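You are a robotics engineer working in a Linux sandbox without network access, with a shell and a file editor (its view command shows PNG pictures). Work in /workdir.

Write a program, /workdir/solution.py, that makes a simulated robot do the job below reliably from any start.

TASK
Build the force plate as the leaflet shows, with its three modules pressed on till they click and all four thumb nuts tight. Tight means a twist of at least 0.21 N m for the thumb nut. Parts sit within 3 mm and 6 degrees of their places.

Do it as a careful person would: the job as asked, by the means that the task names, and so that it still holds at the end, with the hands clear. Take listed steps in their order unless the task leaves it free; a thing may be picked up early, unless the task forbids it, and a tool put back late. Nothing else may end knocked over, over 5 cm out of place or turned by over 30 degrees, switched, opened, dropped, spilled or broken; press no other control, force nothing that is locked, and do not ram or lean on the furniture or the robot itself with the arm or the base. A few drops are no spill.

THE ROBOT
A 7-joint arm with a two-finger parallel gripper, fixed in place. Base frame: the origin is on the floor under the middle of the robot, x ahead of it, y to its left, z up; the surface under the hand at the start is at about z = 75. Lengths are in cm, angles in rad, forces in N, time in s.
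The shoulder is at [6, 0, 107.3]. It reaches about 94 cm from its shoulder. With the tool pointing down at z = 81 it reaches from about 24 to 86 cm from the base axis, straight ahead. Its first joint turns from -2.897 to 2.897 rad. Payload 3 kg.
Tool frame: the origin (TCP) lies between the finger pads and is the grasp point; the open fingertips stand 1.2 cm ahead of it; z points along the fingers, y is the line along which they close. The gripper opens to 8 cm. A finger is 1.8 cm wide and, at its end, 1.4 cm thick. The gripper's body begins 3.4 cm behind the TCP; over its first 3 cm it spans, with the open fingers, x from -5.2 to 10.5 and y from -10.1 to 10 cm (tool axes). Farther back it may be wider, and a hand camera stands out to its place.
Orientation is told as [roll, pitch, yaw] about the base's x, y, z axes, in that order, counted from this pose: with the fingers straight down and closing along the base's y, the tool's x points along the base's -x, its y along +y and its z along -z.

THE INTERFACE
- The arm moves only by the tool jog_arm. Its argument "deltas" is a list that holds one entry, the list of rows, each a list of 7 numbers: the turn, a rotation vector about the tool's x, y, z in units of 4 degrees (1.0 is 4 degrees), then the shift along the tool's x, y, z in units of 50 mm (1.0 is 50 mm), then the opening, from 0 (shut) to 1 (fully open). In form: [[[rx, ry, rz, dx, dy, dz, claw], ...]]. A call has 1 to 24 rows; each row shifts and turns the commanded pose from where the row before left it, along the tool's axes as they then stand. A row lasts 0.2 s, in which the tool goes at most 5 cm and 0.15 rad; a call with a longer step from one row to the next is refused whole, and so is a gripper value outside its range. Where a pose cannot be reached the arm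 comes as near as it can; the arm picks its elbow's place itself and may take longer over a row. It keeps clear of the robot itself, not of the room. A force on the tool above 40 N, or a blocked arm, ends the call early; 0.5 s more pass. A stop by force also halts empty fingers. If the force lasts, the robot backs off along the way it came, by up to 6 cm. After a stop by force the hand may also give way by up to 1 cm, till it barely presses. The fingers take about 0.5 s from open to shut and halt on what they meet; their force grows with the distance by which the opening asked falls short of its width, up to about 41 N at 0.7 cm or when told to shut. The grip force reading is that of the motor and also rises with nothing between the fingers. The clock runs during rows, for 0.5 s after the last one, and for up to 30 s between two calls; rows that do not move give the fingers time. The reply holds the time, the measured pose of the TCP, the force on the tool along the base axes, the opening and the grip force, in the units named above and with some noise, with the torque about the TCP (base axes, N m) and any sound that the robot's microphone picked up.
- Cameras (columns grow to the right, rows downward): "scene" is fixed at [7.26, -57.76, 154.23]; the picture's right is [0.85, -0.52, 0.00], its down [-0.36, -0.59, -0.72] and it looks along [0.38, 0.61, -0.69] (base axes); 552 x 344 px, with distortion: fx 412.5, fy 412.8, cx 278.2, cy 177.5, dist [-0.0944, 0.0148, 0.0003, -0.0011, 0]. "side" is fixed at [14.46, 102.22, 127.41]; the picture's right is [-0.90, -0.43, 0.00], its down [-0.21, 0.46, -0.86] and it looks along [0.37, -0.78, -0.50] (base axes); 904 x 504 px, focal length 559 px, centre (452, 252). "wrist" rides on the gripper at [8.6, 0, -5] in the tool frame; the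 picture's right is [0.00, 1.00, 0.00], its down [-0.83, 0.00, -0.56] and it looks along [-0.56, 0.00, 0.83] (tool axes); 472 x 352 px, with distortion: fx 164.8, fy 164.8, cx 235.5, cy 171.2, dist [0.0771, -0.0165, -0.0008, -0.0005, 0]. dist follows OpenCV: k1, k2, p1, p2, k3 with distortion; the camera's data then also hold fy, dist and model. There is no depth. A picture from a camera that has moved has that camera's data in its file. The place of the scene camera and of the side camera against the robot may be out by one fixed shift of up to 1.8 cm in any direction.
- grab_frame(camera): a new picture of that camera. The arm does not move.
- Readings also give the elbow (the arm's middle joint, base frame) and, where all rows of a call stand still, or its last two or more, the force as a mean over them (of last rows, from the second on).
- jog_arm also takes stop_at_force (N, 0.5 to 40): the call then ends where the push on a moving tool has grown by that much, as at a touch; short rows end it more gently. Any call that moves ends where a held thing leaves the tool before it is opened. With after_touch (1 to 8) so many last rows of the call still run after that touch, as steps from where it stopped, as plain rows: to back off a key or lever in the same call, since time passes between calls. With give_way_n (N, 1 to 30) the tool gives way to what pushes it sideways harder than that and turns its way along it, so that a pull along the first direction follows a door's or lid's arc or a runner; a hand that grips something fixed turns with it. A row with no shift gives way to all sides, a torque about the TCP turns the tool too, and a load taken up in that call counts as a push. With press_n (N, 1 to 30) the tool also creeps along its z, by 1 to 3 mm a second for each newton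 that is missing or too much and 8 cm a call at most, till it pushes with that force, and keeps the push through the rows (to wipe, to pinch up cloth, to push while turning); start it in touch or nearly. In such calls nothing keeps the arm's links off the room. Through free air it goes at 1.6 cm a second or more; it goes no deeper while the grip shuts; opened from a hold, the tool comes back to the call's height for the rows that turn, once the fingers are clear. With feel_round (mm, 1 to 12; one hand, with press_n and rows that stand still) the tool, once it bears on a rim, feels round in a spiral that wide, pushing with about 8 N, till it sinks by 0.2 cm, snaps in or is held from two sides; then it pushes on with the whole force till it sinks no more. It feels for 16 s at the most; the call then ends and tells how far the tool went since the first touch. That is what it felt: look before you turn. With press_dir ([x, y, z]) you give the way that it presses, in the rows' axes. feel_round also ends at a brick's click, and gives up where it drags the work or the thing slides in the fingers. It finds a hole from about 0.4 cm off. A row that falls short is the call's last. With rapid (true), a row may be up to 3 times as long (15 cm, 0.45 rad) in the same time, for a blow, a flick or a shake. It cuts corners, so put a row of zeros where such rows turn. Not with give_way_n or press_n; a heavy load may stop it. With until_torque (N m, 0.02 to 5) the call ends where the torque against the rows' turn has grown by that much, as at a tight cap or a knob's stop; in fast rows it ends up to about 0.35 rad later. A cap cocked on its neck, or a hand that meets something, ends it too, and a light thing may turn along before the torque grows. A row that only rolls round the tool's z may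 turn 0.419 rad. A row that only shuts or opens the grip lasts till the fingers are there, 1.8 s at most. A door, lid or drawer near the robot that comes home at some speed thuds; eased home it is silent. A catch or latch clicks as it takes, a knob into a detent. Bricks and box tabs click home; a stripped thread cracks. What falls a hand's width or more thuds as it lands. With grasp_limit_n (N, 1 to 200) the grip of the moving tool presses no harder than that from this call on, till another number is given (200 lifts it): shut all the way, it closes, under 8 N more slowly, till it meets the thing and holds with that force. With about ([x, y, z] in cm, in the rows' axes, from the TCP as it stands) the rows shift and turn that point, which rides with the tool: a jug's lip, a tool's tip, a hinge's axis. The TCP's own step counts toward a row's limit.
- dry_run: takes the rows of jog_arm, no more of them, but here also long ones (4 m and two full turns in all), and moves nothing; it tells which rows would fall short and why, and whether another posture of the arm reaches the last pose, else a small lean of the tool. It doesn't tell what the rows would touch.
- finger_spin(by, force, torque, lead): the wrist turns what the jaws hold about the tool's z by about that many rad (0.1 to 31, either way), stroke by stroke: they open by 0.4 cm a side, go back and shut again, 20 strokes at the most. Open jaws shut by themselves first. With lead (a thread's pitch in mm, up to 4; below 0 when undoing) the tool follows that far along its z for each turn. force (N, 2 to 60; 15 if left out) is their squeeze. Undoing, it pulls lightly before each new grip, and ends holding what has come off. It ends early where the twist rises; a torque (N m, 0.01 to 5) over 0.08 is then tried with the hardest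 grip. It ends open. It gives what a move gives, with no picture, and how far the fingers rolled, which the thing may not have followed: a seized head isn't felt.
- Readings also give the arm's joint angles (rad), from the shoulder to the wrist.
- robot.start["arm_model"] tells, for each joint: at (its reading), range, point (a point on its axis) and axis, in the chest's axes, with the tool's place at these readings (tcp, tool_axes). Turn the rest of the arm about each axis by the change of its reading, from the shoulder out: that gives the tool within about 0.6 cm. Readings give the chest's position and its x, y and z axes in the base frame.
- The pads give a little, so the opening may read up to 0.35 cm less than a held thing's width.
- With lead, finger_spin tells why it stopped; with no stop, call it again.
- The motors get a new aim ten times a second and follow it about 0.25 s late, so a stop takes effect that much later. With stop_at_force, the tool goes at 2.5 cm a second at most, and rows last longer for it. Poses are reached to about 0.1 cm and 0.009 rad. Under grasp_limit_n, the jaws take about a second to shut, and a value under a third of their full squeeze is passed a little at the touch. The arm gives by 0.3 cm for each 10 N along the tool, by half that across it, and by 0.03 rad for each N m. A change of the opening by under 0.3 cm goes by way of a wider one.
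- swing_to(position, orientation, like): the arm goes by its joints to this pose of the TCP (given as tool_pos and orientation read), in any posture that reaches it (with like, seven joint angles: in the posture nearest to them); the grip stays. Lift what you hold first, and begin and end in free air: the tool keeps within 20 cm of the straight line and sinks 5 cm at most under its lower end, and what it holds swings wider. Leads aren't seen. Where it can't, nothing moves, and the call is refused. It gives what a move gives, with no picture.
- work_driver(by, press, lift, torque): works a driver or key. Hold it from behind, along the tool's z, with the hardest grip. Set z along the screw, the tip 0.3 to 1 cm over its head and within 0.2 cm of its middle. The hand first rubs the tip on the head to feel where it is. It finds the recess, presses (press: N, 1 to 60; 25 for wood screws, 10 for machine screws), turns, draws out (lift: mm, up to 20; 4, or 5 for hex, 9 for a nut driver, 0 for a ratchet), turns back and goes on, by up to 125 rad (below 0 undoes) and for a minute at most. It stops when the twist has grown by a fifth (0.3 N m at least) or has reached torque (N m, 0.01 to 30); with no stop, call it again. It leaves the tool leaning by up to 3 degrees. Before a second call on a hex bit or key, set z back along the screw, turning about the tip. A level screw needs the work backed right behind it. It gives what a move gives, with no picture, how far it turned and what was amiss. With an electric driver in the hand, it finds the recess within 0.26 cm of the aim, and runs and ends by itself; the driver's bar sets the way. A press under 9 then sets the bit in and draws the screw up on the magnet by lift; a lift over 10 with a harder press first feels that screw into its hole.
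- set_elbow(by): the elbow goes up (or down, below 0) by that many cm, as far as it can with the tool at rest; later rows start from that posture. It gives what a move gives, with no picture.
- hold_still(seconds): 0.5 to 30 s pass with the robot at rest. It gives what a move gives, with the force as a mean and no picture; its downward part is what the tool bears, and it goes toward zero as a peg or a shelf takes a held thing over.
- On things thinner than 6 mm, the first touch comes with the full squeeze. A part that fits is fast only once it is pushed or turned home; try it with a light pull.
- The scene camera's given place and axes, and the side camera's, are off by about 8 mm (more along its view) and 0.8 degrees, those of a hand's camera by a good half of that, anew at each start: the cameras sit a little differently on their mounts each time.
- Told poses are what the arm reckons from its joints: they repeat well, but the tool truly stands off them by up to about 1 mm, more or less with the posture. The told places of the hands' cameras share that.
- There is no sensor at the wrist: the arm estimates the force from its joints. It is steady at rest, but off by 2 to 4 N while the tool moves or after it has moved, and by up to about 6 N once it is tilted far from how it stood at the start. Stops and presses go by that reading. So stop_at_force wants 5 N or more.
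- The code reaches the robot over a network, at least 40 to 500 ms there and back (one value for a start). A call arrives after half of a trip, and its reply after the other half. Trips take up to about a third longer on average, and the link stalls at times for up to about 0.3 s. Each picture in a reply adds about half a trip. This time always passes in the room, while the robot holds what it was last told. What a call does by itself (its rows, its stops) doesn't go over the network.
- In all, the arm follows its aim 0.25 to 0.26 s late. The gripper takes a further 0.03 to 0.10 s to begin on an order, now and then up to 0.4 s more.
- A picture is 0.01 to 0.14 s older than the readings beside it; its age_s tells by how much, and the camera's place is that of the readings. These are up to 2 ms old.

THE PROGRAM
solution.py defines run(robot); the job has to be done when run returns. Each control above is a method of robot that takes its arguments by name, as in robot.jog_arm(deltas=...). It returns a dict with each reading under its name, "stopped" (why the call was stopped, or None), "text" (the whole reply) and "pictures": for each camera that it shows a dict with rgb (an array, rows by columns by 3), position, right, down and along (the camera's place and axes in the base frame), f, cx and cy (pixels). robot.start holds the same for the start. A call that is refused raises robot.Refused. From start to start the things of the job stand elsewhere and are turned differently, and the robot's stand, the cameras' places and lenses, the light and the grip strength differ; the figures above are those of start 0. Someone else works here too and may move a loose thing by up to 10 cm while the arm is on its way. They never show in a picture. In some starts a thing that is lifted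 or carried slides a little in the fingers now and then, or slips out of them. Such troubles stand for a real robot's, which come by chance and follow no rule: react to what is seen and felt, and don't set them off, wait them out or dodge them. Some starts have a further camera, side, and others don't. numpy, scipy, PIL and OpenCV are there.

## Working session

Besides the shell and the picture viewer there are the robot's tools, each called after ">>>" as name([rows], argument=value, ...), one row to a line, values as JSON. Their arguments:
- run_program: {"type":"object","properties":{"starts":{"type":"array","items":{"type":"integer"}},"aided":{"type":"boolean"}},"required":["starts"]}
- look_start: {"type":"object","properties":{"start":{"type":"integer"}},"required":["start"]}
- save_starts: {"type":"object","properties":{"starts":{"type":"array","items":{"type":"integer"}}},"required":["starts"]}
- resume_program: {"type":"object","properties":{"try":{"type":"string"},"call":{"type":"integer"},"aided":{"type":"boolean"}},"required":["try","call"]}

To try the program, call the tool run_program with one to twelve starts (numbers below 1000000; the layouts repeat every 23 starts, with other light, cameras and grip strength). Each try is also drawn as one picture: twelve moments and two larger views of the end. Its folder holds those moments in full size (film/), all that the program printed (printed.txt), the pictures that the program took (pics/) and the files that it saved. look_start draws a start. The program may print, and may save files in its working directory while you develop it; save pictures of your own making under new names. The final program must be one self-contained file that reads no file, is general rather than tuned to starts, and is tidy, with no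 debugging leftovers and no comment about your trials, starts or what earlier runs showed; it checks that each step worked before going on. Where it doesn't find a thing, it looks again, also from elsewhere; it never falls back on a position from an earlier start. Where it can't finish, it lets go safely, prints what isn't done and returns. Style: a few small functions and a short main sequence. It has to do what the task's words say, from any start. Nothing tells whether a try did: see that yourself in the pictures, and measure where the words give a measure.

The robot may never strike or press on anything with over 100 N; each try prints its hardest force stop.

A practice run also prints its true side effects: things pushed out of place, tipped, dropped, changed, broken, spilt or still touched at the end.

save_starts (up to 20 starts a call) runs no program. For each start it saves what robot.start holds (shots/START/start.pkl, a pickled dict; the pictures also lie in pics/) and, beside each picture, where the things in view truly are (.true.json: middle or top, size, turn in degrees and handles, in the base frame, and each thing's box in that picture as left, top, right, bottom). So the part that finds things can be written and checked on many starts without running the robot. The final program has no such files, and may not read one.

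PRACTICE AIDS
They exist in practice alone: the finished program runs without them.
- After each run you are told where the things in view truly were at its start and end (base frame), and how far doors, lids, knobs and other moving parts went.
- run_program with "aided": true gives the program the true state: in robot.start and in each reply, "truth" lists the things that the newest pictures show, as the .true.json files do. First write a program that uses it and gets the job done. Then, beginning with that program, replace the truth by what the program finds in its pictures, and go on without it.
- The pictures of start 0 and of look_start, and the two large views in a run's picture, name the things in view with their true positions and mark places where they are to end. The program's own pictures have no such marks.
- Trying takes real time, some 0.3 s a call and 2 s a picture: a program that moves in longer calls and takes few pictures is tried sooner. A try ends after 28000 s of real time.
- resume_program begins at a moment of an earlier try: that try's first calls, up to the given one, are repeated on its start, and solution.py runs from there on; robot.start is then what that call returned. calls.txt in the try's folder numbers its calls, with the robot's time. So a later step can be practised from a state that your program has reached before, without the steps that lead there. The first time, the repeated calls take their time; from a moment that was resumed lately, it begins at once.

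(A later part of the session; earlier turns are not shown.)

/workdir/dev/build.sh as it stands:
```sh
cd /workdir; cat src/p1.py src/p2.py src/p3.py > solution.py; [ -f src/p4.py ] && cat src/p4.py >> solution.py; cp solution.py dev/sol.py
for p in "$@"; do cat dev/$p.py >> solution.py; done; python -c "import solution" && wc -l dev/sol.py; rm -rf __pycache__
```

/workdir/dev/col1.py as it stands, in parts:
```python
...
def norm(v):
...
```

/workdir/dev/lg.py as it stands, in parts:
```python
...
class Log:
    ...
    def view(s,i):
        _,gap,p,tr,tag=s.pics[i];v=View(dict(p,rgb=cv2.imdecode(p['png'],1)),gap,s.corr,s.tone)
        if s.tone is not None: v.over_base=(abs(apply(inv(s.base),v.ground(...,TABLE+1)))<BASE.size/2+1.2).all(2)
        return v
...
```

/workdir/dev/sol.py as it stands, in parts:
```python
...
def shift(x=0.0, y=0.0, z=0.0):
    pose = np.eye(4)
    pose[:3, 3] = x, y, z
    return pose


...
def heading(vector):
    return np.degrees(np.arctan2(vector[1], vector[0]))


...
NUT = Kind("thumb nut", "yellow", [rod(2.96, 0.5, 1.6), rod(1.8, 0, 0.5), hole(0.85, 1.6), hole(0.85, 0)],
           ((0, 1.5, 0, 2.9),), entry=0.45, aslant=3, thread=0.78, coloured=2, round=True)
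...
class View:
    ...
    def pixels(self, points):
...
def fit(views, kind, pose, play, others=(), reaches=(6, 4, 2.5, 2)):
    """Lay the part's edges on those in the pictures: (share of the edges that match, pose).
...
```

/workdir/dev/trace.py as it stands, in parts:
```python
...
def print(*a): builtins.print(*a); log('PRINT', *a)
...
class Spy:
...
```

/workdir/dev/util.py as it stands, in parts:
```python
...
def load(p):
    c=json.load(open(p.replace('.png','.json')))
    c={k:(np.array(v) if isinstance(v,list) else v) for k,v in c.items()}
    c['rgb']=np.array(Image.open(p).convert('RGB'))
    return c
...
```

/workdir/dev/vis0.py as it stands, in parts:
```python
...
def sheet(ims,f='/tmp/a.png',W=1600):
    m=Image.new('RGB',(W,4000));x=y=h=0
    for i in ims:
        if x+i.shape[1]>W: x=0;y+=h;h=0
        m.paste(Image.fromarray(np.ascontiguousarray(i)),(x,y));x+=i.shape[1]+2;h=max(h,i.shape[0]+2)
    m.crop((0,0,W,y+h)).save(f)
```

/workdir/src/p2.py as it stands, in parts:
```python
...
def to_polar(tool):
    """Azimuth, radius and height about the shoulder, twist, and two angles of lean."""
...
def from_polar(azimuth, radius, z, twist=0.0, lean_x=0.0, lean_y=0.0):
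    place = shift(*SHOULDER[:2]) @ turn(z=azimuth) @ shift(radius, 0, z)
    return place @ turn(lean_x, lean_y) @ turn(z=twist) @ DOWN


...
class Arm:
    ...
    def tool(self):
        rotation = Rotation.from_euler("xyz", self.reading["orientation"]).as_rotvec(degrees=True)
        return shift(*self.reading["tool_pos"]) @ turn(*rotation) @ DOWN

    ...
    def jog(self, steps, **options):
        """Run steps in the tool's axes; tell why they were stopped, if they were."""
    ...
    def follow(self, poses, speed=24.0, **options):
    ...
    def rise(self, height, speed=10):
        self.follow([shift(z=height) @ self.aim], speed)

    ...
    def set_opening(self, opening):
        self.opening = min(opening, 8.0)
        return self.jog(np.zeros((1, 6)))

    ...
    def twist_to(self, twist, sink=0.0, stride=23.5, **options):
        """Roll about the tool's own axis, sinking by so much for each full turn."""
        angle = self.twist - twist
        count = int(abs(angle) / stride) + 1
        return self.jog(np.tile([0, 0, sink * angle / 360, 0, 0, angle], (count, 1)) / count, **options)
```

```bash
cd /workdir; for s in 111 120; do grep -m1 -A62 "^TIGHTEN" runs/034_start$s/out.txt | grep -v "^  " | cut -c1-190 | sed -n '1,6p;34,56p'; done; sed -n 235,238p runs/034_start111/calls.txt | cut -c1-200; sed -n 1,40p dev/trace.py
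```

```text
TIGHTEN 6 thumb nut t 357.5 real 591 call 220
 #221 dry  (0.5s)
 #222 24  363.9 [37.2, 44.61, 89.0] [0.0, 0.007, -2.574] F [-0.4, -0.4, -0.6] T [0.17, 0.05, 0.18] g 3.78 0.1 q [0.4, 2.2, -0.2, 0.6, -2.6]   (3.4s)
 #223 5  365.7 [37.24, 44.66, 84.01] [0.005, 0.001, -2.182] F [0.6, -0.5, -0.6] T [0.23, 0.1, 0.25] g 3.78 0.0 q [0.4, 2.2, -0.3, 0.6, -2.9]   (1.1s)
 #224 7 {'stop_at_force': 10} 367.8 [37.18, 44.54, 80.93] [0.005, 0.001, -2.182] F [0.6, -0.7, 0.1] T [0.19, 0.11, 0.17] g 3.78 0.1 q [0.4, 2.2, -0.4, 0.5, -2.9]   (1.4s)
 #225 1  368.8 [37.19, 44.54, 80.94] [0.005, 0.001, -2.182] F [0.2, -1.0, 0.2] T [0.15, 0.06, 0.2] g 3.78 0.0 q [0.4, 2.2, -0.4, 0.5, -2.9]   (0.7s)
 #253 8  428.1 [37.12, 44.69, 80.76] [0.002, 0.005, -2.166] F [-1.0, 0.0, -1.3] T [0.16, -0.02, 0.19] g 3.78 0.1 q [0.5, 2.2, -0.5, 0.5, -2.8]   (1.8s)
 #254 1  429.1 [37.07, 44.47, 80.9] [0.0, 0.005, -2.176] F [0.7, 0.0, -1.1] T [0.19, 0.08, 0.26] g 3.78 0.2 q [0.5, 2.2, -0.4, 0.5, -2.8]   (0.8s)
 #255 1  430.2 [37.04, 44.5, 80.89] [0.0, 0.005, -2.175] F [-1.9, 1.1, -0.5] T [0.06, 0.05, 0.25] g 2.92 21.2 q [0.5, 2.2, -0.4, 0.5, -2.8]   (4.4s)
 #256 17 {'until_torque': 0.26} 434.3 [37.05, 44.57, 80.82] [0.0, 0.0, -0.618] F [-2.7, 3.8, 0.5] T [0.01, -0.09, 0.0] g 2.91 21.1 q [-0.4, 2.2, 0.4, 0.5, 1.3]   (22.6s)
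 #257 1  436.3 [37.06, 44.56, 80.82] [0.0, 0.002, -0.628] F [-0.1, -0.9, -0.6] T [0.19, 0.08, 0.12] g 3.81 0.0 q [-0.4, 2.2, 0.4, 0.5, 1.3]   (6.8s)
 #258 12  439.5 [37.14, 44.45, 80.71] [-0.002, -0.002, -2.164] F [-0.7, -0.7, -0.1] T [0.23, -0.24, 0.24] g 3.81 0.1 q [0.5, 2.2, -0.5, 0.5, -2.8]   (2.2s)
 #259 1  440.4 [37.1, 44.39, 80.85] [-0.002, -0.002, -2.175] F [0.7, -1.8, -0.8] T [0.37, 0.03, 0.25] g 3.81 0.1 q [0.5, 2.2, -0.5, 0.5, -2.8]   (0.6s)
 #260 1  441.8 [37.01, 44.47, 80.85] [-0.003, -0.002, -2.173] F [-1.4, -0.4, 0.1] T [0.4, -0.06, 0.27] g 2.92 20.9 q [0.5, 2.2, -0.5, 0.5, -2.8]   (4.8s)
 #261 17 {'until_torque': 0.26} 445.9 [37.02, 44.62, 80.78] [0.0, -0.002, -0.618] F [-3.0, 5.4, 0.7] T [0.12, 0.19, 0.11] g 2.86 21.1 q [-0.4, 2.2, 0.4, 0.5, 1.3]   (27.1s)
 #262 1  447.5 [37.02, 44.62, 80.78] [0.0, -0.002, -0.621] F [0.6, -1.1, -0.8] T [0.26, 0.12, 0.15] g 3.76 0.0 q [-0.4, 2.2, 0.4, 0.5, 1.3]   (5.2s)
 #263 12  450.6 [37.09, 44.38, 80.7] [0.004, 0.002, -2.164] F [0.5, -0.9, -1.3] T [0.09, -0.05, 0.19] g 3.76 0.0 q [0.5, 2.2, -0.5, 0.5, -2.8]   (2.3s)
 #264 1  451.6 [37.13, 44.35, 80.8] [0.001, 0.0, -2.174] F [-0.1, -0.4, -0.3] T [0.03, -0.09, 0.22] g 3.76 0.0 q [0.5, 2.2, -0.5, 0.5, -2.8]   (0.9s)
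 #265 1  452.8 [36.99, 44.45, 80.78] [0.001, 0.0, -2.173] F [-2.3, 0.9, -0.3] T [0.15, -0.06, 0.19] g 2.86 21.1 q [0.5, 2.2, -0.5, 0.5, -2.8]   (4.3s)
 #266 17 {'until_torque': 0.26} 456.9 [37.09, 44.59, 80.74] [-0.004, -0.003, 0.333] F [0.6, -0.8, -0.4] T [0.01, -0.01, 0.22] g 2.9 20.9 q [-0.2, 2.2, 0.2, 0.5, 0.5] stopped in row 15: the t
 #267 1  458.1 [37.09, 44.59, 80.74] [-0.004, -0.003, 0.333] F [-0.5, -1.4, -0.4] T [0.14, -0.05, 0.14] g 3.79 0.0 q [-0.2, 2.2, 0.2, 0.5, 0.5]   (2.2s)
 #268 10  460.8 [37.06, 44.63, 80.75] [0.009, 0.0, -2.176] F [0.0, -0.8, -0.3] T [0.26, -0.06, 0.17] g 3.79 0.0 q [0.5, 2.2, -0.5, 0.5, -2.8]   (1.8s)
 #269 1  461.8 [37.11, 44.43, 80.87] [0.0, 0.0, -2.182] F [-0.1, -0.2, -1.0] T [0.23, -0.01, 0.26] g 3.79 0.0 q [0.5, 2.2, -0.5, 0.5, -2.8]   (0.8s)
 #270 1  463.0 [37.05, 44.52, 80.86] [-0.001, 0.0, -2.182] F [-1.6, 1.1, -1.5] T [0.14, -0.06, 0.12] g 2.86 21.0 q [0.5, 2.2, -0.5, 0.5, -2.8]   (2.4s)
 #271 17 {'until_torque': 0.26} 464.0 [36.96, 44.43, 80.88] [0.0, -0.002, -2.223] F [-2.5, -1.8, 0.1] T [0.32, 0.13, 0.3] g 2.88 21.0 q [0.5, 2.2, -0.5, 0.5, -2.8] stopped in row 2: the torq
 #272 1  465.2 [36.99, 44.5, 80.86] [0.0, -0.002, -2.223] F [-0.2, 0.1, 0.4] T [0.14, -0.02, 0.22] g 3.76 0.1 q [0.5, 2.2, -0.5, 0.5, -2.8]   (3.3s)
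 #273 1  466.1 [37.12, 44.45, 80.89] [0.0, -0.002, -2.223] F [0.4, -0.5, 0.0] T [0.18, 0.05, 0.17] g 3.76 0.0 q [0.5, 2.2, -0.5, 0.5, -2.8]   (0.6s)
 #274 1  467.3 [37.04, 44.52, 80.88] [-0.002, -0.002, -2.223] F [-2.2, 0.7, -0.9] T [0.2, -0.17, 0.06] g 2.86 21.1 q [0.5, 2.2, -0.5, 0.5, -2.8]   (2.6s)
 #275 17 {'until_torque': 0.26} 468.3 [37.03, 44.51, 80.87] [0.0, -0.003, -2.237] F [0.2, -0.1, -2.0] T [0.23, -0.03, -0.07] g 2.86 21.4 q [0.5, 2.2, -0.5, 0.5, -2.7] stopped in row 2: the t
TIGHTEN 6 thumb nut t 278.4 real 492 call 196
 #197 dry  (0.5s)
 #198 24  284.3 [41.28, 55.46, 89.04] [0.007, -0.003, -2.639] F [1.6, 0.5, 1.2] T [-0.04, 0.1, -0.22] g 3.75 0.1 q [0.3, 1.8, -0.2, 0.8, -2.5]   (3.4s)
 #199 6  286.1 [41.32, 55.48, 83.96] [0.004, -0.007, -2.138] F [0.5, -0.6, -0.2] T [-0.02, 0.05, -0.19] g 3.75 0.1 q [0.3, 1.8, -0.3, 0.8, -3.0]   (2.5s)
 #200 7 {'stop_at_force': 10} 288.1 [41.35, 55.53, 80.92] [0.004, -0.007, -2.14] F [1.9, -1.3, -0.8] T [0.13, 0.23, -0.11] g 3.75 0.1 q [0.3, 1.8, -0.3, 0.7, -3.0]   (1.9s)
 #201 1  288.9 [41.34, 55.39, 80.92] [-0.002, 0.002, -2.14] F [2.5, -0.6, -0.1] T [0.02, 0.29, -0.08] g 3.75 0.1 q [0.3, 1.8, -0.3, 0.7, -3.0]   (0.6s)
 #229 1  348.7 [41.26, 55.46, 80.75] [0.002, 0.0, -0.569] F [2.5, -1.9, -0.3] T [0.16, 0.31, -0.16] g 3.75 0.0 q [-0.5, 1.8, 0.5, 0.8, 1.2]   (5.1s)
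 #230 12  351.7 [41.31, 55.45, 80.7] [0.0, 0.003, -2.128] F [3.2, -1.7, 0.2] T [0.23, 0.29, -0.06] g 3.75 0.0 q [0.4, 1.8, -0.4, 0.7, -2.9]   (2.2s)
 #231 1  352.5 [41.35, 55.38, 80.82] [0.0, 0.004, -2.133] F [1.7, -1.4, -0.3] T [0.22, 0.24, -0.17] g 3.75 0.1 q [0.4, 1.8, -0.4, 0.7, -2.9]   (0.6s)
 #232 1  353.4 [41.2, 55.48, 80.81] [-0.002, 0.004, -2.133] F [0.0, 0.4, -0.3] T [0.28, 0.22, -0.19] g 2.85 43.1 q [0.4, 1.8, -0.4, 0.7, -2.9]   (4.2s)
 #233 17 {'until_torque': 0.26} 357.4 [41.24, 55.51, 80.73] [0.0, 0.0, -0.573] F [-2.8, 0.6, 2.7] T [0.33, 0.3, -0.24] g 2.85 43.3 q [-0.5, 1.8, 0.5, 0.8, 1.3]   (25.5s)
 #234 1  359.7 [41.24, 55.51, 80.72] [0.002, 0.0, -0.584] F [1.7, -1.4, -0.7] T [0.23, 0.25, -0.22] g 3.84 0.0 q [-0.5, 1.8, 0.5, 0.7, 1.3]   (9.7s)
 #235 12  362.8 [41.3, 55.37, 80.69] [0.002, -0.002, -2.124] F [1.2, -2.5, -0.7] T [0.26, 0.1, -0.16] g 3.84 0.0 q [0.4, 1.8, -0.4, 0.7, -2.9]   (2.6s)
 #236 1  363.6 [41.32, 55.38, 80.78] [0.0, -0.003, -2.133] F [0.1, -2.0, -0.1] T [0.24, 0.06, -0.19] g 3.84 0.1 q [0.4, 1.8, -0.4, 0.7, -2.9]   (0.6s)
 #237 1  364.6 [41.2, 55.42, 80.8] [-0.002, -0.003, -2.133] F [-1.3, 0.6, -0.6] T [0.12, 0.18, -0.24] g 2.85 42.6 q [0.4, 1.8, -0.4, 0.7, -2.9]   (4.2s)
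 #238 17 {'until_torque': 0.26} 366.9 [41.28, 55.38, 80.74] [0.0, 0.0, 2.194] F [2.4, -1.6, 0.9] T [-0.19, 0.4, -0.21] g 2.85 42.6 q [0.0, 1.8, -0.0, 0.7, -1.2] stopped in row 9: the torque 
 #239 1  367.9 [41.18, 55.47, 80.74] [0.002, 0.0, 2.203] F [1.1, -0.8, 0.9] T [0.07, 0.19, -0.11] g 3.84 0.1 q [0.0, 1.8, -0.0, 0.7, -1.2]   (1.9s)
 #240 1  368.6 [41.31, 55.49, 80.97] [0.0, 0.0, 2.203] F [1.1, 0.3, 0.2] T [-0.2, 0.16, 0.01] g 3.84 0.0 q [0.0, 1.8, -0.0, 0.7, -1.2]   (0.7s)
 #241 1  369.7 [41.25, 55.47, 80.92] [0.002, 0.0, 2.203] F [0.8, -4.3, 0.4] T [0.19, 0.04, -0.02] g 2.85 42.9 q [0.0, 1.8, -0.0, 0.7, -1.2]   (2.3s)
 #242 10 {'until_torque': 0.26} 370.5 [41.17, 55.54, 80.93] [0.005, 0.0, 2.166] F [0.0, 0.9, 0.0] T [0.33, 0.17, -0.17] g 2.85 43.3 q [0.0, 1.8, -0.0, 0.7, -1.1] stopped in row 2: the torque
 #243 1  371.5 [41.19, 55.43, 80.93] [0.004, 0.0, 2.166] F [1.7, -0.6, -0.6] T [0.1, 0.29, -0.11] g 3.84 0.1 q [0.0, 1.8, -0.0, 0.7, -1.1]   (2.8s)
 #244 1  372.3 [41.3, 55.44, 80.93] [0.004, 0.0, 2.166] F [0.8, -1.0, -0.7] T [0.05, 0.2, -0.13] g 3.84 0.1 q [0.0, 1.8, -0.0, 0.7, -1.1]   (1.0s)
 #245 1  373.3 [41.28, 55.39, 80.9] [-0.002, 0.005, 2.164] F [-0.4, -3.4, -0.9] T [0.48, -0.05, -0.2] g 2.85 42.9 q [0.0, 1.8, -0.1, 0.7, -1.1]   (3.3s)
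 #246 10 {'until_torque': 0.26} 374.2 [41.28, 55.37, 80.92] [0.005, 0.002, 2.11] F [0.0, -1.8, -0.2] T [0.22, 0.22, -0.06] g 2.85 42.9 q [0.0, 1.8, -0.1, 0.7, -1.1] stopped in row 2: the tor
 #247 1  375.2 [41.27, 55.37, 80.92] [-0.003, 0.007, 2.111] F [0.4, -1.1, 0.8] T [0.07, 0.13, -0.19] g 3.84 0.0 q [0.0, 1.8, -0.1, 0.7, -1.1]   (2.0s)
 #248 2  376.3 [41.22, 55.38, 84.88] [-0.003, 0.007, 2.111] F [1.5, -1.7, -0.2] T [0.22, 0.18, -0.06] g 3.84 0.0 q [0.1, 1.8, -0.1, 0.7, -1.1]   (0.8s)
 #249 PIC 48 (2.0s)
HOST deck plate [0.78] [0.0, -0.08, 0.07, 0.09, -0.09, 0.07]
PROUD thumb nut 0.05 [0.87, 0.27]
235 391.2 s jog_arm
236 392.3 s jog_arm
237 396.5 s jog_arm
238 398.0 s jog_arm


import builtins, pickle, time, traceback
_out = open('out.txt', 'w', buffering=1); _pk = open('log.pkl', 'wb'); _N = [0, 0]; _T0 = time.time(); _tag = ['']
def log(*a): builtins.print(*a, file=_out)
def print(*a): builtins.print(*a); log('PRINT', *a)
def P(T): return '%s %s' % (T[:3, 3].round(2).tolist(), Rotation.from_matrix(T[:3, :3]).as_euler('xyz', degrees=True).round(1).tolist())
_STD = {'stopped','text','time_s','tool_pos','orientation','contact_force','torque','finger_gap','grip_force','joint angles','elbow',"joints allow a turn about the tool's z of",'chest position','chest axes','pictures','truth'}
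class Spy:
    def __init__(s, r):
        s.r = r; s.start = r.start; s.Refused = r.Refused; s.truth = None
        if 'tool_pos' not in s.start: s.start = r.hold_still(seconds=.5)
        s.last = s.start
    def __getattr__(s, name):
        def call(**kw):
            t = time.time(); L = getattr(s.r, name)(**kw); d = kw.pop('deltas', [[]])[0]; _N[0] += 1; t = '(%.1fs)' % (time.time() - t); kw.pop('press_dir', 0)
            if name == 'grab_frame':
                p = dict(L['pictures']['wrist']); p['png'] = cv2.imencode('.png', p.pop('rgb'))[1]; s.truth = L.get('truth')
                pickle.dump(('pic', s.last['finger_gap'], p, s.truth, _tag[0]), _pk); _pk.flush(); log(' #%d PIC' % _N[0], _N[1], t); _N[1] += 1
            elif name == 'dry_run':
                log(' #%d dry' % _N[0], str(L.get('would fall short', ''))[:150], t)
            else:
                s.last = L
                log(' #%d' % _N[0], len(d), kw or '', L['time_s'], L['tool_pos'], L['orientation'], 'F', L['contact_force'], 'T', L['torque'], 'g', L['finger_gap'], L['grip_force'], 'q', np.round(L['joint angles'], 1).tolist()[2:],
                    (L['stopped'] or '').split('; the comm')[0].replace('the force on the tool changed by as much as was asked', 'FORCE'), {k: v for k, v in L.items() if k not in _STD and not k.startswith(('stop', 'mean'))} or '', t)
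            return L
        return call
def keep(*a): pickle.dump(a, _pk); _pk.flush()
def safe(f, *a, **k):
    try: f(*a, **k)
    except Exception as e: log('HOOK ERROR', repr(e))
def wrap(owner, name, after=None, before=None):
    f = owner[name] if isinstance(owner, dict) else getattr(owner, name)
    def g(*a, **k):
        if before: safe(before, *a, **k)
        r = f(*a, **k)
        if after: safe(after, r, *a, **k)
        return r
    owner.__setitem__(name, g) if isinstance(owner, dict) else setattr(owner, name, g)
G = globals()
```

```bash
cd /workdir; cat > dev/probe3.py <<'EOF'

def run(robot):
    robot = Spy(robot); arm = Arm(robot)
    def nut():
        L = robot.grab_frame(camera='wrist')
        ns = [t for t in L['truth'] if 'nut' in str(t)[:60]]
        return min(ns, key=lambda t: norm(np.array(t.get('middle', t.get('top')))[:2] - arm.tool[:2, 3]))
    n = nut(); print(n)
    az, rad = to_polar(shift(*n.get('middle', n.get('top'))))[:2]
    over = lambda tw, h=1.9: from_polar(az, rad, 79 + h, tw)
    roll = lambda a, n: np.tile([0, 0, 0, 0, 0, a], (n, 1))
    key = [k for k in n if 'turn' in k][0]
    arm.set_opening(3.8)
    def stroke(limit=200, angle=96, stride=16, h=1.9, fly=False, **kw):
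        arm.opening = 3.8
        if arm.twist - angle < -90: arm.twist_to(175)
        arm.follow([over(arm.twist, h)], speed=4)
        arm.opening = 0
        if not fly: arm.jog(np.zeros((1, 6)), grasp_limit_n=limit)
        arm.jog(roll(stride, int(angle / stride)), **kw); g = arm.reading['grip_force']; T = arm.reading['torque'][2]
        arm.set_opening(3.8)
        return '%s(g%.0f,dT%.2f)' % (nut()[key], g, T - arm.reading['torque'][2])
    print('lim5', stroke(5, 256), stroke(5))
    for lim in (8, 11, 14, 17, 20, 25, 30, 36, 200):
        o = [stroke(lim) for _ in range(2)]; print('lim', lim, *o)
        if arm.reading and int(o[-1].split('g')[1].split(',')[0]) < lim - 3: break
    print('full', *[stroke() for _ in range(4)])
    print('slow', *[stroke(angle=48, stride=2) for _ in range(2)])
    print('h1.5', *[stroke(h=1.5) for _ in range(2)])
    print('h2.4', *[stroke(h=2.4) for _ in range(2)])
    print('fast', *[stroke(stride=23.5) for _ in range(3)])
    print('fly', *[stroke(stride=23.5, fly=True) for _ in range(3)])
    print('rapid', *[stroke(stride=25.5, angle=103, rapid=True) for _ in range(3)])
    arm.twist_to(60); arm.follow([over(60)], speed=4)
    for _ in range(2):
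        arm.reading = robot.finger_spin(by=2.0, force=60, torque=0.3, lead=1.25); arm.aim = arm.tool
        print('spin', nut()[key], str(arm.reading['stopped'])[:150])
    arm.rise(4)
EOF
bash dev/build.sh trace probe3
```

```text
1630 dev/sol.py
```

>>> resume_program(try="034_start111", call=264, aided=true)

```text
start 111: the program crashed; ended at 452 s after 1 calls; force stops 0; side effects: none; picture: runs/035_start111/film.png
truly, at the start (base frame, cm): force plate base middle [45.9, 38.9, 77.6], turned -45.0 degrees; load ring middle [37.6, 18.0, 76.1], turned 0.0 degrees; load ring middle [54.0, 14.7, 76.1], turned 131.0 degrees; load ring middle [58.6, 23.1, 76.1], turned -9.0 degrees; load ring middle [66.9, -6.8, 76.1], turned 89.0 degrees; deck plate middle [26.6, 74.1, 78.0], turned 51.0 degrees; fence peg middle [53.8, 6.1, 76.8], turned -57.0 degrees; fence peg middle [81.9, 25.6, 76.8], turned 14.0 degrees; fence peg middle [79.3, 10.2, 76.8], turned 128.0 degrees; fence peg middle [79.3, 35.4, 76.8], turned 101.0 degrees; vibration sensor middle [72.2, 12.1, 77.1], turned -98.0 degrees; vibration sensor middle [72.9, -0.2, 77.1], turned 1.0 degrees; backing board middle [8.5, 61.6, 75.6], turned -103.0 degrees; pine test piece middle [22.1, 41.0, 77.2], turned 133.0 degrees; amplifier module middle [62.4, 2.9, 75.9], turned 94.0 degrees; battery module middle [68.5, 17.9, 76.5], turned 22.0 degrees
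truly, at the end (base frame, cm): force plate base middle [45.9, 38.9, 77.6], turned -45.0 degrees; load ring middle [51.8, 29.9, 77.3], turned 74.0 degrees; load ring middle [36.9, 44.7, 77.3], turned 176.0 degrees; load ring middle [42.8, 50.7, 77.3], turned 21.0 degrees; load ring middle [57.7, 35.9, 77.3], turned 120.0 degrees; deck plate middle [47.3, 40.2, 80.0], turned -45.0 degrees; fence peg middle [53.8, 6.1, 76.8], turned -57.0 degrees; fence peg middle [81.9, 25.6, 76.8], turned 14.0 degrees; fence peg middle [79.3, 10.2, 76.8], turned 128.0 degrees; fence peg middle [79.3, 35.4, 76.8], turned 101.0 degrees; vibration sensor middle [72.2, 12.1, 77.1], turned -98.0 degrees; vibration sensor middle [72.9, -0.2, 77.1], turned 1.0 degrees; backing board middle [8.5, 61.6, 75.6], turned -103.0 degrees; pine test piece middle [22.1, 41.0, 77.2], turned 133.0 degrees; amplifier module middle [47.3, 40.3, 77.1], turned 135.0 degrees; battery module middle [68.5, 17.9, 76.5], turned 22.0 degrees
Traceback (most recent call last):
  File "solution.py", line 1704, in run
    n = nut(); print(n)
  File "solution.py", line 1703, in nut
    return min(ns, key=lambda t: norm(np.array(t.get('middle', t.get('top')))[:2] - arm.tool[:2, 3]))
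ValueError: min() iterable argument is empty
```

```bash
cd /workdir/dev; python -c "
from lg import *
L=Log('035_start111');tr=L.pics[0][3];print(len(tr));print(tr[0]);print([list(t.values())[0] for t in tr])
import json
for f in glob.glob('../shots/*/pics/*.true.json')+glob.glob('../shots/*/*.true.json'):
    s=open(f).read()
    if 'nut' in s: print(f);i=s.index('nut');print(s[i-30:i+300]);break
"; grep -l "thumb nut" ../runs/00*/printed.txt ../runs/01[0-5]*/printed.txt | head -3; grep -h -m2 "thumb nut" ../runs/00*/printed.txt | cut -c1-300 | head
```

```text
16
{'name': 'force plate base', 'centre': [45.9, 38.9, 77.6], 'size': [27.0, 19.0, 5.2], 'yaw': -45.0, 'tilt': 0, 'foot_top_z': [75.0, 80.2]}
['force plate base', 'load ring', 'load ring', 'load ring', 'load ring', 'deck plate', 'fence peg', 'fence peg', 'fence peg', 'fence peg', 'vibration sensor', 'vibration sensor', 'backing board', 'pine test piece', 'amplifier module', 'battery module']
```

```bash
cd /workdir; find shots start0 -name "*.true.json" | head -4; python - <<'EOF'
import json,glob,collections
c=collections.Counter();n=collections.Counter()
for f in glob.glob('shots/**/*.true.json',recursive=True):
    d=json.load(open(f));d=d if isinstance(d,list) else d.get('things',d)
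    n[f.split('_')[-1],len(d)]+=1
    for t in d:c[t['name']]+=1
print(c,n)
EOF
cut -c1-200 runs/003_start0/printed.txt | tail -30; grep -rl "thumb nut'" runs/*/printed.txt | head
```

```text
shots/3/pics/000_wrist.true.json
shots/3/pics/000_side.true.json
shots/3/pics/000_scene.true.json
shots/23/pics/000_wrist.true.json
Counter({'load ring': 324, 'fence peg': 324, 'vibration sensor': 162, 'force plate base': 81, 'deck plate': 81, 'backing board': 81, 'pine test piece': 81, 'amplifier module': 81, 'battery module': 81}) Counter({('wrist.true.json', 16): 27, ('side.true.json', 16): 27, ('scene.true.json', 16): 27})
{'name': 'load ring', 'centre': [46.0, -3.2, 76.1], 'size': [3.4, 3.4, 2.2], 'yaw': 159.0, 'tilt': 0, 'foot_top_z': [75.0, 77.2]}
{'name': 'deck plate', 'centre': [62.2, 59.3, 77.6], 'size': [25.0, 11.6, 3.2], 'yaw': -171.0, 'tilt': 10, 'foot_top_z': [75.0, 80.2]}
{'name': 'fence peg', 'centre': [69.3, -32.6, 76.8], 'size': [1.4, 1.4, 3.7], 'yaw': -155.0, 'tilt': 0, 'foot_top_z': [75.0, 78.7]}
{'name': 'fence peg', 'centre': [57.4, -15.1, 76.8], 'size': [1.4, 1.4, 3.7], 'yaw': -173.0, 'tilt': 0, 'foot_top_z': [75.0, 78.7]}
{'name': 'fence peg', 'centre': [68.7, 26.2, 76.8], 'size': [1.4, 1.4, 3.7], 'yaw': 63.0, 'tilt': 0, 'foot_top_z': [75.0, 78.7]}
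{'name': 'fence peg', 'centre': [70.1, 2.8, 76.8], 'size': [1.4, 1.4, 3.7], 'yaw': 33.0, 'tilt': 0, 'foot_top_z': [75.0, 78.7]}
{'name': 'vibration sensor', 'centre': [73.3, -19.3, 77.1], 'size': [1.9, 1.9, 4.2], 'yaw': -149.0, 'tilt': 0, 'foot_top_z': [75.0, 79.2]}
{'name': 'vibration sensor', 'centre': [77.9, -25.0, 77.1], 'size': [1.9, 1.9, 4.2], 'yaw': -26.0, 'tilt': 0, 'foot_top_z': [75.0, 79.2]}
{'name': 'backing board', 'centre': [42.0, 60.8, 75.6], 'size': [11.2, 4.4, 1.2], 'yaw': -57.0, 'tilt': 0, 'foot_top_z': [75.0, 76.2]}
{'name': 'pine test piece', 'centre': [47.5, 39.2, 77.2], 'size': [11.2, 4.4, 4.4], 'yaw': -48.0, 'tilt': 0, 'foot_top_z': [75.0, 79.4]}
{'name': 'amplifier module', 'centre': [37.6, -1.6, 75.9], 'size': [5.0, 3.6, 1.8], 'yaw': 19.0, 'tilt': 0, 'foot_top_z': [75.0, 76.8]}
{'name': 'battery module', 'centre': [37.7, 6.6, 76.5], 'size': [5.2, 2.6, 3.0], 'yaw': 21.0, 'tilt': 0, 'foot_top_z': [75.0, 78.0]}
jog 12 {} t 23.2 [63.49, 56.71, 88.1] [0.002, 0.0, 0.002] F [0.5, 0.3, 2.2] T [-0.28, 0.23, 0.03] gap 8.0 0.2 stop None real 2.6
pic real 1.4
{'name': 'force plate base', 'centre': [55.0, 15.0, 77.6], 'size': [27.0, 19.0, 5.2], 'yaw': -90.0, 'tilt': 0, 'foot_top_z': [75.0, 80.2]}
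{'name': 'load ring', 'centre': [38.4, 26.0, 76.1], 'size': [3.4, 3.4, 2.2], 'yaw': 18.0, 'tilt': 0, 'foot_top_z': [75.0, 77.2]}
{'name': 'load ring', 'centre': [80.0, -16.0, 76.1], 'size': [3.4, 3.4, 2.2], 'yaw': -154.0, 'tilt': 0, 'foot_top_z': [75.0, 77.2]}
{'name': 'load ring', 'centre': [52.9, -25.6, 76.1], 'size': [3.4, 3.4, 2.2], 'yaw': 19.0, 'tilt': 0, 'foot_top_z': [75.0, 77.2]}
{'name': 'load ring', 'centre': [46.0, -3.2, 76.1], 'size': [3.4, 3.4, 2.2], 'yaw': 159.0, 'tilt': 0, 'foot_top_z': [75.0, 77.2]}
{'name': 'deck plate', 'centre': [62.2, 59.3, 77.6], 'size': [25.0, 11.6, 3.2], 'yaw': -171.0, 'tilt': 10, 'foot_top_z': [75.0, 80.2]}
{'name': 'fence peg', 'centre': [69.3, -32.6, 76.8], 'size': [1.4, 1.4, 3.7], 'yaw': -155.0, 'tilt': 0, 'foot_top_z': [75.0, 78.7]}
{'name': 'fence peg', 'centre': [57.4, -15.1, 76.8], 'size': [1.4, 1.4, 3.7], 'yaw': -173.0, 'tilt': 0, 'foot_top_z': [75.0, 78.7]}
{'name': 'fence peg', 'centre': [68.7, 26.2, 76.8], 'size': [1.4, 1.4, 3.7], 'yaw': 63.0, 'tilt': 0, 'foot_top_z': [75.0, 78.7]}
{'name': 'fence peg', 'centre': [70.1, 2.8, 76.8], 'size': [1.4, 1.4, 3.7], 'yaw': 33.0, 'tilt': 0, 'foot_top_z': [75.0, 78.7]}
{'name': 'vibration sensor', 'centre': [73.3, -19.3, 77.1], 'size': [1.9, 1.9, 4.2], 'yaw': -149.0, 'tilt': 0, 'foot_top_z': [75.0, 79.2]}
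{'name': 'vibration sensor', 'centre': [77.9, -25.0, 77.1], 'size': [1.9, 1.9, 4.2], 'yaw': -26.0, 'tilt': 0, 'foot_top_z': [75.0, 79.2]}
{'name': 'backing board', 'centre': [42.0, 60.8, 75.6], 'size': [11.2, 4.4, 1.2], 'yaw': -57.0, 'tilt': 0, 'foot_top_z': [75.0, 76.2]}
{'name': 'pine test piece', 'centre': [47.5, 39.2, 77.2], 'size': [11.2, 4.4, 4.4], 'yaw': -48.0, 'tilt': 0, 'foot_top_z': [75.0, 79.4]}
{'name': 'amplifier module', 'centre': [37.6, -1.6, 75.9], 'size': [5.0, 3.6, 1.8], 'yaw': 19.0, 'tilt': 0, 'foot_top_z': [75.0, 76.8]}
{'name': 'battery module', 'centre': [37.7, 6.6, 76.5], 'size': [5.2, 2.6, 3.0], 'yaw': 21.0, 'tilt': 0, 'foot_top_z': [75.0, 78.0]}
```

```bash
cd /workdir; cat > dev/t65.py <<'EOF'
from lg import *
R=[]
for run in sum((runs(a) for a in sys.argv[1:]),[]):
    txt=open(f'../runs/{run}/out.txt').read();o=[];g=0
    for part in txt.split('\nTIGHTEN')[1:]:
        ls=[l for l in re.split(r'\n(?:PROUD|PRINT)',part)[0].split('\n') if ' F [' in l]
        yaw=[eval(re.search(r'(\[[^]]*\]) F ',l)[1])[2] for l in ls]
        st=[(np.degrees(yaw[i-1]-yaw[i]+.3)%360-17.2,'stopped' in l) for i,l in enumerate(ls) if 'until_torque' in l]
        if not st: continue
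        g=max(float(re.search(r' g \S+ (\S+)',l)[1]) for l in ls)
        o.append(','.join('%.0f%s'%(a,'' if s else 'n') for a,s in st[7:]))
    R.append((g,run,' | '.join(o)))
for r in sorted(R):print(*r)
EOF
cd dev; python t65.py 033 034
cat > probe3.py <<'EOF'

def run(robot):
    robot = Spy(robot); arm = Arm(robot)
    az, rad = to_polar(shift(37.02, 44.5, 0))[:2]
    over = lambda tw, h=1.9: from_polar(az, rad, 79 + h, tw)
    roll = lambda a, n: np.tile([0, 0, 0, 0, 0, a], (n, 1))
    arm.set_opening(3.8)
    def look(tag):
        arm.opening = 3.8
        arm.twist_to(100); arm.opening = 5; arm.follow([over(100)], speed=4)
        _tag[0] = tag; robot.grab_frame(camera='wrist')
    def stroke(tag, limit=200, angle=96, stride=16, h=1.9, fly=False, **kw):
        arm.opening = 3.8
        if arm.twist - angle < -90: arm.twist_to(175)
        arm.follow([over(arm.twist, h)], speed=4)
        arm.opening = 0
        if not fly: arm.jog(np.zeros((1, 6)), grasp_limit_n=limit)
        arm.jog(roll(stride, int(angle / stride)), **kw); g = arm.reading['grip_force']; T = arm.reading['torque'][2]
        arm.set_opening(3.8)
        look('%s g%.0f dT%.2f' % (tag, g, T - arm.reading['torque'][2]))
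    stroke('lim5', 5, 256); stroke('lim5', 5)
    for lim in (5, 7, 9, 11, 13, 15, 17, 19): stroke('lim%d' % lim, lim)
    for _ in range(2): stroke('until', until_torque=.26)
    for _ in range(3): stroke('full')
    stroke('slow', angle=48, stride=2)
    stroke('h1.5', h=1.5); stroke('h2.4', h=2.4)
    for _ in range(2): stroke('fast', stride=23.5)
    for _ in range(2): stroke('fly', stride=23.5, fly=True)
    for _ in range(2): stroke('rapid', stride=25.5, angle=103, rapid=True)
    for _ in range(2):
        arm.set_opening(3.8)
        arm.reading = robot.finger_spin(by=2.0, force=60, torque=0.3, lead=1.25); arm.aim = arm.tool
        print(str(arm.reading['stopped'])[:250]); look('spin')
    arm.rise(4)
EOF
bash build.sh trace probe3
```

```text
21.5 033_start105 112,5,2 | 104,8,3 | 270n,37,1,232n,75,3,60 | 118,0,34
21.9 034_start111 271n,216,2,1 | 271n,96,3,7 | 176,40,0 | 271n,81,189n,127,1,143n,19,208,19,2
22.8 034_start112 127,58,4 | 117,3,125,5,35 | 101,11,14 | 131,34,105n,18,20,1
23.8 034_start116 101,1,3 | 123,3,2 | 121,5,4 | 125,145n,9,261n,10,180,40,64
24.5 034_start117 125,2,0 | 142,5,58 | 104,8,30 | 118,2,32
25.6 034_start118 270n,109,2,1 | 270n,90,17,1 | 194n,271n,113,2,3 | 237n,155,4,111n,10,9,3
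26.4 033_start99 114,5,96,64,147,3,33 | 110,35,33 | 105,3,162n,270n,54,29,187n,27,243n | 110,6,31
28.5 033_start103 97,36,1 | 108,30,132n,22,2,56 | 127,1,4 | 112,2,4
28.6 033_start98 124,3,6 | 122,8,28 | 122,37,27 | 111,8,2
28.7 033_start97 166,33,22 | 106,2,1 | 111,9,3 | 163,70,108,55,96,77,121,49,61
28.8 034_start114 113,3,154n,55,3,29 | 129,141n,17,210,18,2 | 114,1,32 | 130,-0,3
29.5 034_start113 101,4,3 | 118,1,151n,2,87,0,63 | 93,4,2 | 178,92n,31,87,152n,32,32,29
29.8 033_start108 76,48,146n,261,4,10 | 271n,196,30,35 | 41,212n,270n,270n,270n,13,1,2 | 73,197n,103,4,1
30.6 034_start110 106,1,1 | 135n,135n,135n,135n,135n,136n,135n,101,32,2 | 108,1,2 | 98,10,3
31.3 034_start119 116,4,3 | 129,2,1 | 119,3,1 | 125,3,1
32.9 033_start100 114,3,1 | 270n,25,5,7 | 116,7,3 | 119,2,2
34.5 033_start102 109,3,6 | 122,4,1 | 49,113,29,14 | 213,2,2
39.5 034_start109 185,24,4 | 114,19,4 | 112,4,3 | 203,5,1
39.7 034_start115 127,1,2 | 122,4,3 | 116,3,0 | 128,1,0
41.9 033_start106 108,2,2 | 99,8,3 | 128,1,1 | 119,1,1
42.3 033_start101 116,1,8 | 126,3,2 | 102,2,1 | 119,3,2
43.4 034_start120 112,2,3 | 118,19,7 | 115,5,2 | 129,3,3
44.5 033_start107 156,3,2 | 114,12,2 | 114,8,3 | 107,2,2
45.5 033_start104 112,8,2 | 112,15,2 | 148,8,5 | 113,1,2
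1630 dev/sol.py
```

>>> resume_program(try="034_start111", call=264, aided=true)

```text
start 111: the program ran to its end; ended at 703 s after 178 calls; force stops 0; side effects: none; picture: runs/036_start111/film.png
truly, at the start (base frame, cm): force plate base middle [45.9, 38.9, 77.6], turned -45.0 degrees; load ring middle [37.6, 18.0, 76.1], turned 0.0 degrees; load ring middle [54.0, 14.7, 76.1], turned 131.0 degrees; load ring middle [58.6, 23.1, 76.1], turned -9.0 degrees; load ring middle [66.9, -6.8, 76.1], turned 89.0 degrees; deck plate middle [26.6, 74.1, 78.0], turned 51.0 degrees; fence peg middle [53.8, 6.1, 76.8], turned -57.0 degrees; fence peg middle [81.9, 25.6, 76.8], turned 14.0 degrees; fence peg middle [79.3, 10.2, 76.8], turned 128.0 degrees; fence peg middle [79.3, 35.4, 76.8], turned 101.0 degrees; vibration sensor middle [72.2, 12.1, 77.1], turned -98.0 degrees; vibration sensor middle [72.9, -0.2, 77.1], turned 1.0 degrees; backing board middle [8.5, 61.6, 75.6], turned -103.0 degrees; pine test piece middle [22.1, 41.0, 77.2], turned 133.0 degrees; amplifier module middle [62.4, 2.9, 75.9], turned 94.0 degrees; battery module middle [68.5, 17.9, 76.5], turned 22.0 degrees
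truly, at the end (base frame, cm): force plate base middle [45.7, 38.9, 77.6], turned -45.0 degrees; load ring middle [51.6, 29.9, 77.3], turned 74.0 degrees; load ring middle [36.7, 44.7, 77.3], turned 176.0 degrees; load ring middle [57.5, 35.9, 77.3], turned 120.0 degrees; deck plate middle [47.1, 40.2, 80.0], turned -45.0 degrees; fence peg middle [53.8, 6.1, 76.8], turned -57.0 degrees; fence peg middle [81.9, 25.6, 76.8], turned 14.0 degrees; fence peg middle [79.3, 10.2, 76.8], turned 128.0 degrees; fence peg middle [79.3, 35.4, 76.8], turned 101.0 degrees; vibration sensor middle [72.2, 12.1, 77.1], turned -98.0 degrees; vibration sensor middle [72.9, -0.2, 77.1], turned 1.0 degrees; backing board middle [8.5, 61.6, 75.6], turned -103.0 degrees; pine test piece middle [22.1, 41.0, 77.2], turned 133.0 degrees; battery module middle [68.5, 17.9, 76.5], turned 22.0 degrees; radio module middle [76.2, 6.6, 76.3], turned 0.0 degrees; thumb nut middle [46.6, 18.9, 75.8], turned 170.0 degrees
None
None
```

```bash
cd /workdir/dev; cat > t66.py <<'EOF'
from lg import *
L=Log(sys.argv[1]);L0=Log('034_start'+sys.argv[1].split('start')[1]);L.corr,L.tone,L.base=L0.corr,L0.tone,L0.base
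ims=[]
for i,p in enumerate(L.pics):
    v=L.view(i);T=shift(*v.tool[:2,3],79);s,T=fit([v],NUT,T,(1,1,.01,.01,.01,.01))
    g=np.linspace(-2.2,2.2,176);X,Y=np.meshgrid(g,-g)
    P=np.stack([X+T[0,3],Y+T[1,3],0*X+80.6],-1).reshape(-1,3)
    im=cv2.remap(v.rgb,np.float32(v.pixels(P)).reshape(176,176,2),None,cv2.INTER_CUBIC)
    a=np.radians(np.arange(360));r=np.linspace(1.2,1.75,56)
    P=np.stack([T[0,3]+np.outer(np.cos(a),r),T[1,3]+np.outer(np.sin(a),r),np.full((360,56),80.6)],-1).reshape(-1,3)
    pol=cv2.remap(v.rgb,np.float32(v.pixels(P)).reshape(360,56,2),None,cv2.INTER_CUBIC)
    d=norm(np.gradient(pol,axis=1),axis=2)**4;rr=(d*r).sum(1)/d.sum(1)
    from scipy.ndimage import uniform_filter1d
    rr-=uniform_filter1d(rr,30,mode='wrap');w=np.minimum(d.max(1)**.25,4)
    z=(rr.clip(-.04,.04)*w*np.exp(12j*a)).sum()/w.sum()
    print(i,p[4],'angle %.1f amp %.3f'%(-np.degrees(np.angle(z))/12%30,abs(z)),[t['yaw'] for t in p[3] or [] if 'nut' in t['name']])
    im=np.uint8((im*1.4).clip(0,255));cv2.putText(im,p[4],(1,10),0,.38,(255,255,255));ims.append(im)
sheet(ims)
EOF
rm -f /tmp/a.png; python t66.py 036_start111; grep "'by'" ../runs/036_start111/out.txt | cut -c1-500
```

```text
0 lim5 g4 dT0.02 angle 11.2 amp 0.007 [170.0]
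1 lim5 g3 dT0.02 angle 14.9 amp 0.009 [170.0]
2 lim5 g4 dT-0.22 angle 17.6 amp 0.009 [170.0]
3 lim7 g6 dT-0.12 angle 19.6 amp 0.009 [170.0]
4 lim9 g9 dT0.00 angle 22.4 amp 0.011 [170.0]
5 lim11 g12 dT0.07 angle 22.6 amp 0.011 [170.0]
6 lim13 g12 dT-0.12 angle 24.0 amp 0.009 [170.0]
7 lim15 g12 dT0.12 angle 24.5 amp 0.011 [170.0]
8 lim17 g16 dT-0.04 angle 24.7 amp 0.011 [170.0]
9 lim19 g21 dT0.14 angle 25.6 amp 0.010 [170.0]
10 until g21 dT0.08 angle 21.7 amp 0.011 [170.0]
11 until g21 dT0.11 angle 22.5 amp 0.010 [170.0]
12 full g21 dT-0.04 angle 22.8 amp 0.010 [170.0]
13 full g20 dT0.10 angle 24.2 amp 0.009 [170.0]
14 full g21 dT0.13 angle 25.2 amp 0.009 [170.0]
15 slow g21 dT0.32 angle 25.2 amp 0.011 [170.0]
16 h1.5 g21 dT0.02 angle 26.6 amp 0.009 [170.0]
17 h2.4 g21 dT0.06 angle 26.4 amp 0.008 [170.0]
18 fast g20 dT0.12 angle 29.0 amp 0.008 [170.0]
19 fast g21 dT0.31 angle 0.1 amp 0.008 [170.0]
20 fly g21 dT0.17 angle 1.8 amp 0.009 [170.0]
21 fly g21 dT0.16 angle 2.3 amp 0.009 [170.0]
22 rapid g21 dT0.24 angle 5.3 amp 0.009 [170.0]
23 rapid g21 dT0.16 angle 6.3 amp 0.009 [170.0]
24 spin angle 7.1 amp 0.009 [170.0]
25 spin angle 6.8 amp 0.009 [170.0]
 #169 0 {'by': 2.0, 'force': 60, 'torque': 0.3, 'lead': 1.25} 684.7 [36.58, 44.21, 81.06] [0.0, -0.004, 0.707] F [0.0, -0.3, -1.1] T [0.1, -0.1, 0.05] g 4.47 0.0 q [0.1, 2.3, -0.1, 0.5, 0.4]  {'fingers rolled': 2.007, 'strokes': 2} (24.9s)
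 #174 0 {'by': 2.0, 'force': 60, 'torque': 0.3, 'lead': 1.25} 698.0 [36.71, 44.3, 81.02] [0.0, -0.002, 0.709] F [-0.1, -0.1, -0.5] T [0.13, -0.07, 0.25] g 4.47 0.0 q [0.2, 2.2, -0.2, 0.5, 0.4]  {'fingers rolled': 2.007, 'strokes': 2} (22.7s)
```

View /tmp/a.png

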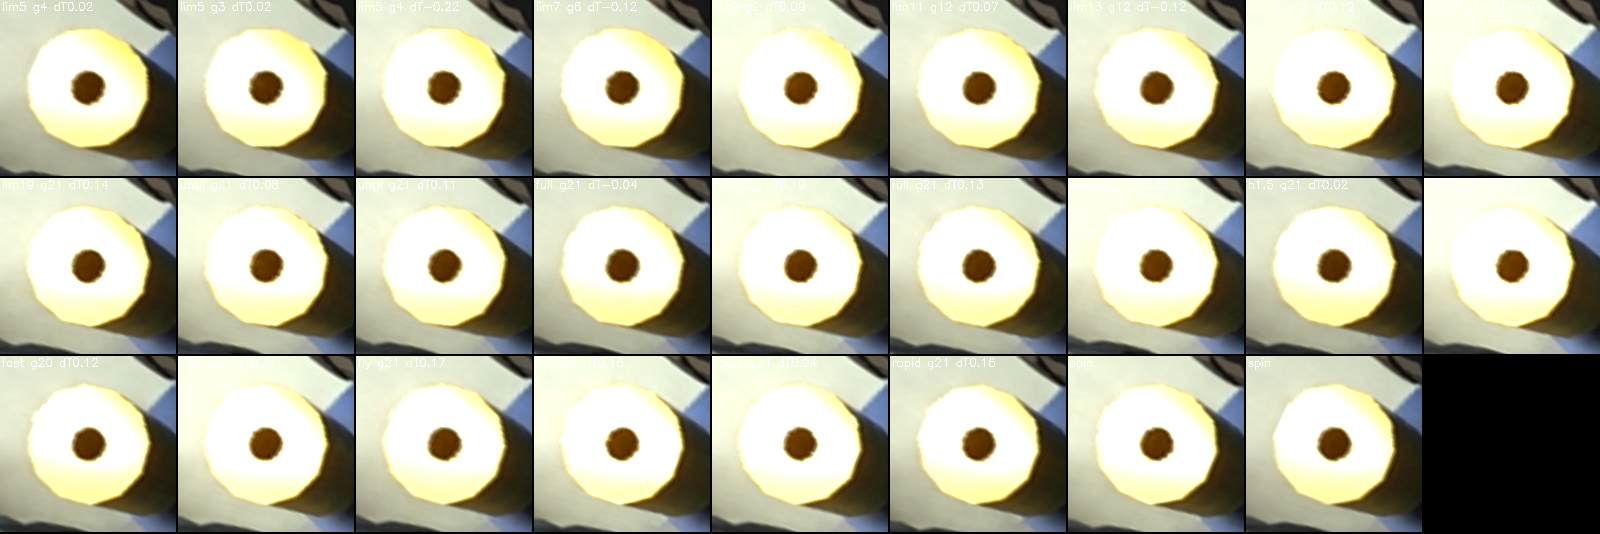

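```bash
cd /workdir/dev
cat > probe3.py <<'EOF'

def run(robot):
    robot = Spy(robot); arm = Arm(robot)
    az, rad = to_polar(arm.tool)[:2]
    strong = arm.tool[1, 3] > 50
    over = lambda tw, h=1.9: from_polar(az, rad, 79 + h, tw)
    roll = lambda a, n: np.tile([0, 0, 0, 0, 0, a], (n, 1))
    arm.set_opening(0); t0 = arm.twist
    def pic(tag=''):
        _tag[0] = '%s hand %.1f T %.2f gap %.2f' % (tag, t0 - to_polar(arm.tool)[3], arm.reading['torque'][2], arm.gap); robot.grab_frame(camera='wrist')
    arm.jog(roll(10, 4 if strong else 5)); pic()
    for k in range(36 if strong else 50):
        arm.jog(np.vstack([roll(4, 1), np.zeros((3, 6))])); pic()
    arm.set_opening(3.8); pic('open')
    for k in range(5):
        arm.jog(np.vstack([roll(4, 1), np.zeros((3, 6))])); pic('open')
EOF
bash build.sh trace probe3
cat > t66.py <<'EOF'
from lg import *
from scipy.ndimage import uniform_filter1d
def angle(v):
    T=shift(*v.tool[:2,3],79);s,T=fit([v],NUT,T,(1,1,.01,.01,.01,.01))
    a=np.radians(np.arange(360));r=np.linspace(1.25,1.7,46)
    P=np.stack([T[0,3]+np.outer(np.cos(a),r),T[1,3]+np.outer(np.sin(a),r),np.full((360,46),80.6)],-1).reshape(-1,3)
    pol=cv2.remap(v.rgb,np.float32(v.pixels(P)).reshape(360,46,2),None,cv2.INTER_CUBIC)
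    d=norm(np.gradient(pol,axis=1),axis=2)**6;rr=(d*r).sum(1)/(d.sum(1)+1e-9)
    rr-=uniform_filter1d(rr,30,mode='wrap');w=np.minimum(d.max(1)**(1/6),4)
    w*=abs(np.cos(a-np.radians(heading(v.tool[:,0]))))>.6
    z=(rr.clip(-.04,.04)*w*np.exp(12j*a)).sum()/w.sum()
    return -np.degrees(np.angle(z))/12%30,abs(z)
for run in sys.argv[1:]:
    L=Log(run);L0=Log('034_start'+run.split('start')[1]);L.corr,L.tone,L.base=L0.corr,L0.tone,L0.base;tot=None
    for i,p in enumerate(L.pics):
        a,m=angle(L.view(i));tot=a if tot is None else tot+(a-tot+12)%30-12
        print(p[4],'nut %.1f (%.0f)'%(tot,m*1000),end='\n' if i%3==2 else '  |  ')
    print()
EOF
```

```text
1630 dev/sol.py
```

>>> resume_program(try="034_start111", call=264, aided=true)

```text
start 111: the program ran to its end; ended at 564 s after 115 calls; force stops 0; side effects: none; picture: runs/037_start111/film.png
truly, at the start (base frame, cm): force plate base middle [45.9, 38.9, 77.6], turned -45.0 degrees; load ring middle [37.6, 18.0, 76.1], turned 0.0 degrees; load ring middle [54.0, 14.7, 76.1], turned 131.0 degrees; load ring middle [58.6, 23.1, 76.1], turned -9.0 degrees; load ring middle [66.9, -6.8, 76.1], turned 89.0 degrees; deck plate middle [26.6, 74.1, 78.0], turned 51.0 degrees; fence peg middle [53.8, 6.1, 76.8], turned -57.0 degrees; fence peg middle [81.9, 25.6, 76.8], turned 14.0 degrees; fence peg middle [79.3, 10.2, 76.8], turned 128.0 degrees; fence peg middle [79.3, 35.4, 76.8], turned 101.0 degrees; vibration sensor middle [72.2, 12.1, 77.1], turned -98.0 degrees; vibration sensor middle [72.9, -0.2, 77.1], turned 1.0 degrees; backing board middle [8.5, 61.6, 75.6], turned -103.0 degrees; pine test piece middle [22.1, 41.0, 77.2], turned 133.0 degrees; amplifier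 module middle [62.4, 2.9, 75.9], turned 94.0 degrees; battery module middle [68.5, 17.9, 76.5], turned 22.0 degrees
truly, at the end (base frame, cm): force plate base middle [45.9, 38.9, 77.6], turned -45.0 degrees; load ring middle [51.8, 29.9, 77.3], turned 74.0 degrees; load ring middle [36.9, 44.7, 77.3], turned 176.0 degrees; load ring middle [42.8, 50.7, 77.3], turned 21.0 degrees; load ring middle [57.7, 35.9, 77.3], turned 120.0 degrees; deck plate middle [47.3, 40.2, 80.0], turned -45.0 degrees; fence peg middle [53.8, 6.1, 76.8], turned -57.0 degrees; fence peg middle [81.9, 25.6, 76.8], turned 14.0 degrees; fence peg middle [79.3, 10.2, 76.8], turned 128.0 degrees; fence peg middle [79.3, 35.4, 76.8], turned 101.0 degrees; vibration sensor middle [72.2, 12.1, 77.1], turned -98.0 degrees; vibration sensor middle [72.9, -0.2, 77.1], turned 1.0 degrees; backing board middle [8.5, 61.6, 75.6], turned -103.0 degrees; pine test piece middle [22.1, 41.0, 77.2], turned 133.0 degrees; battery module middle [68.5, 17.9, 76.5], turned 22.0 degrees; radio module middle [76.2, 6.6, 76.3], turned 0.0 degrees
```

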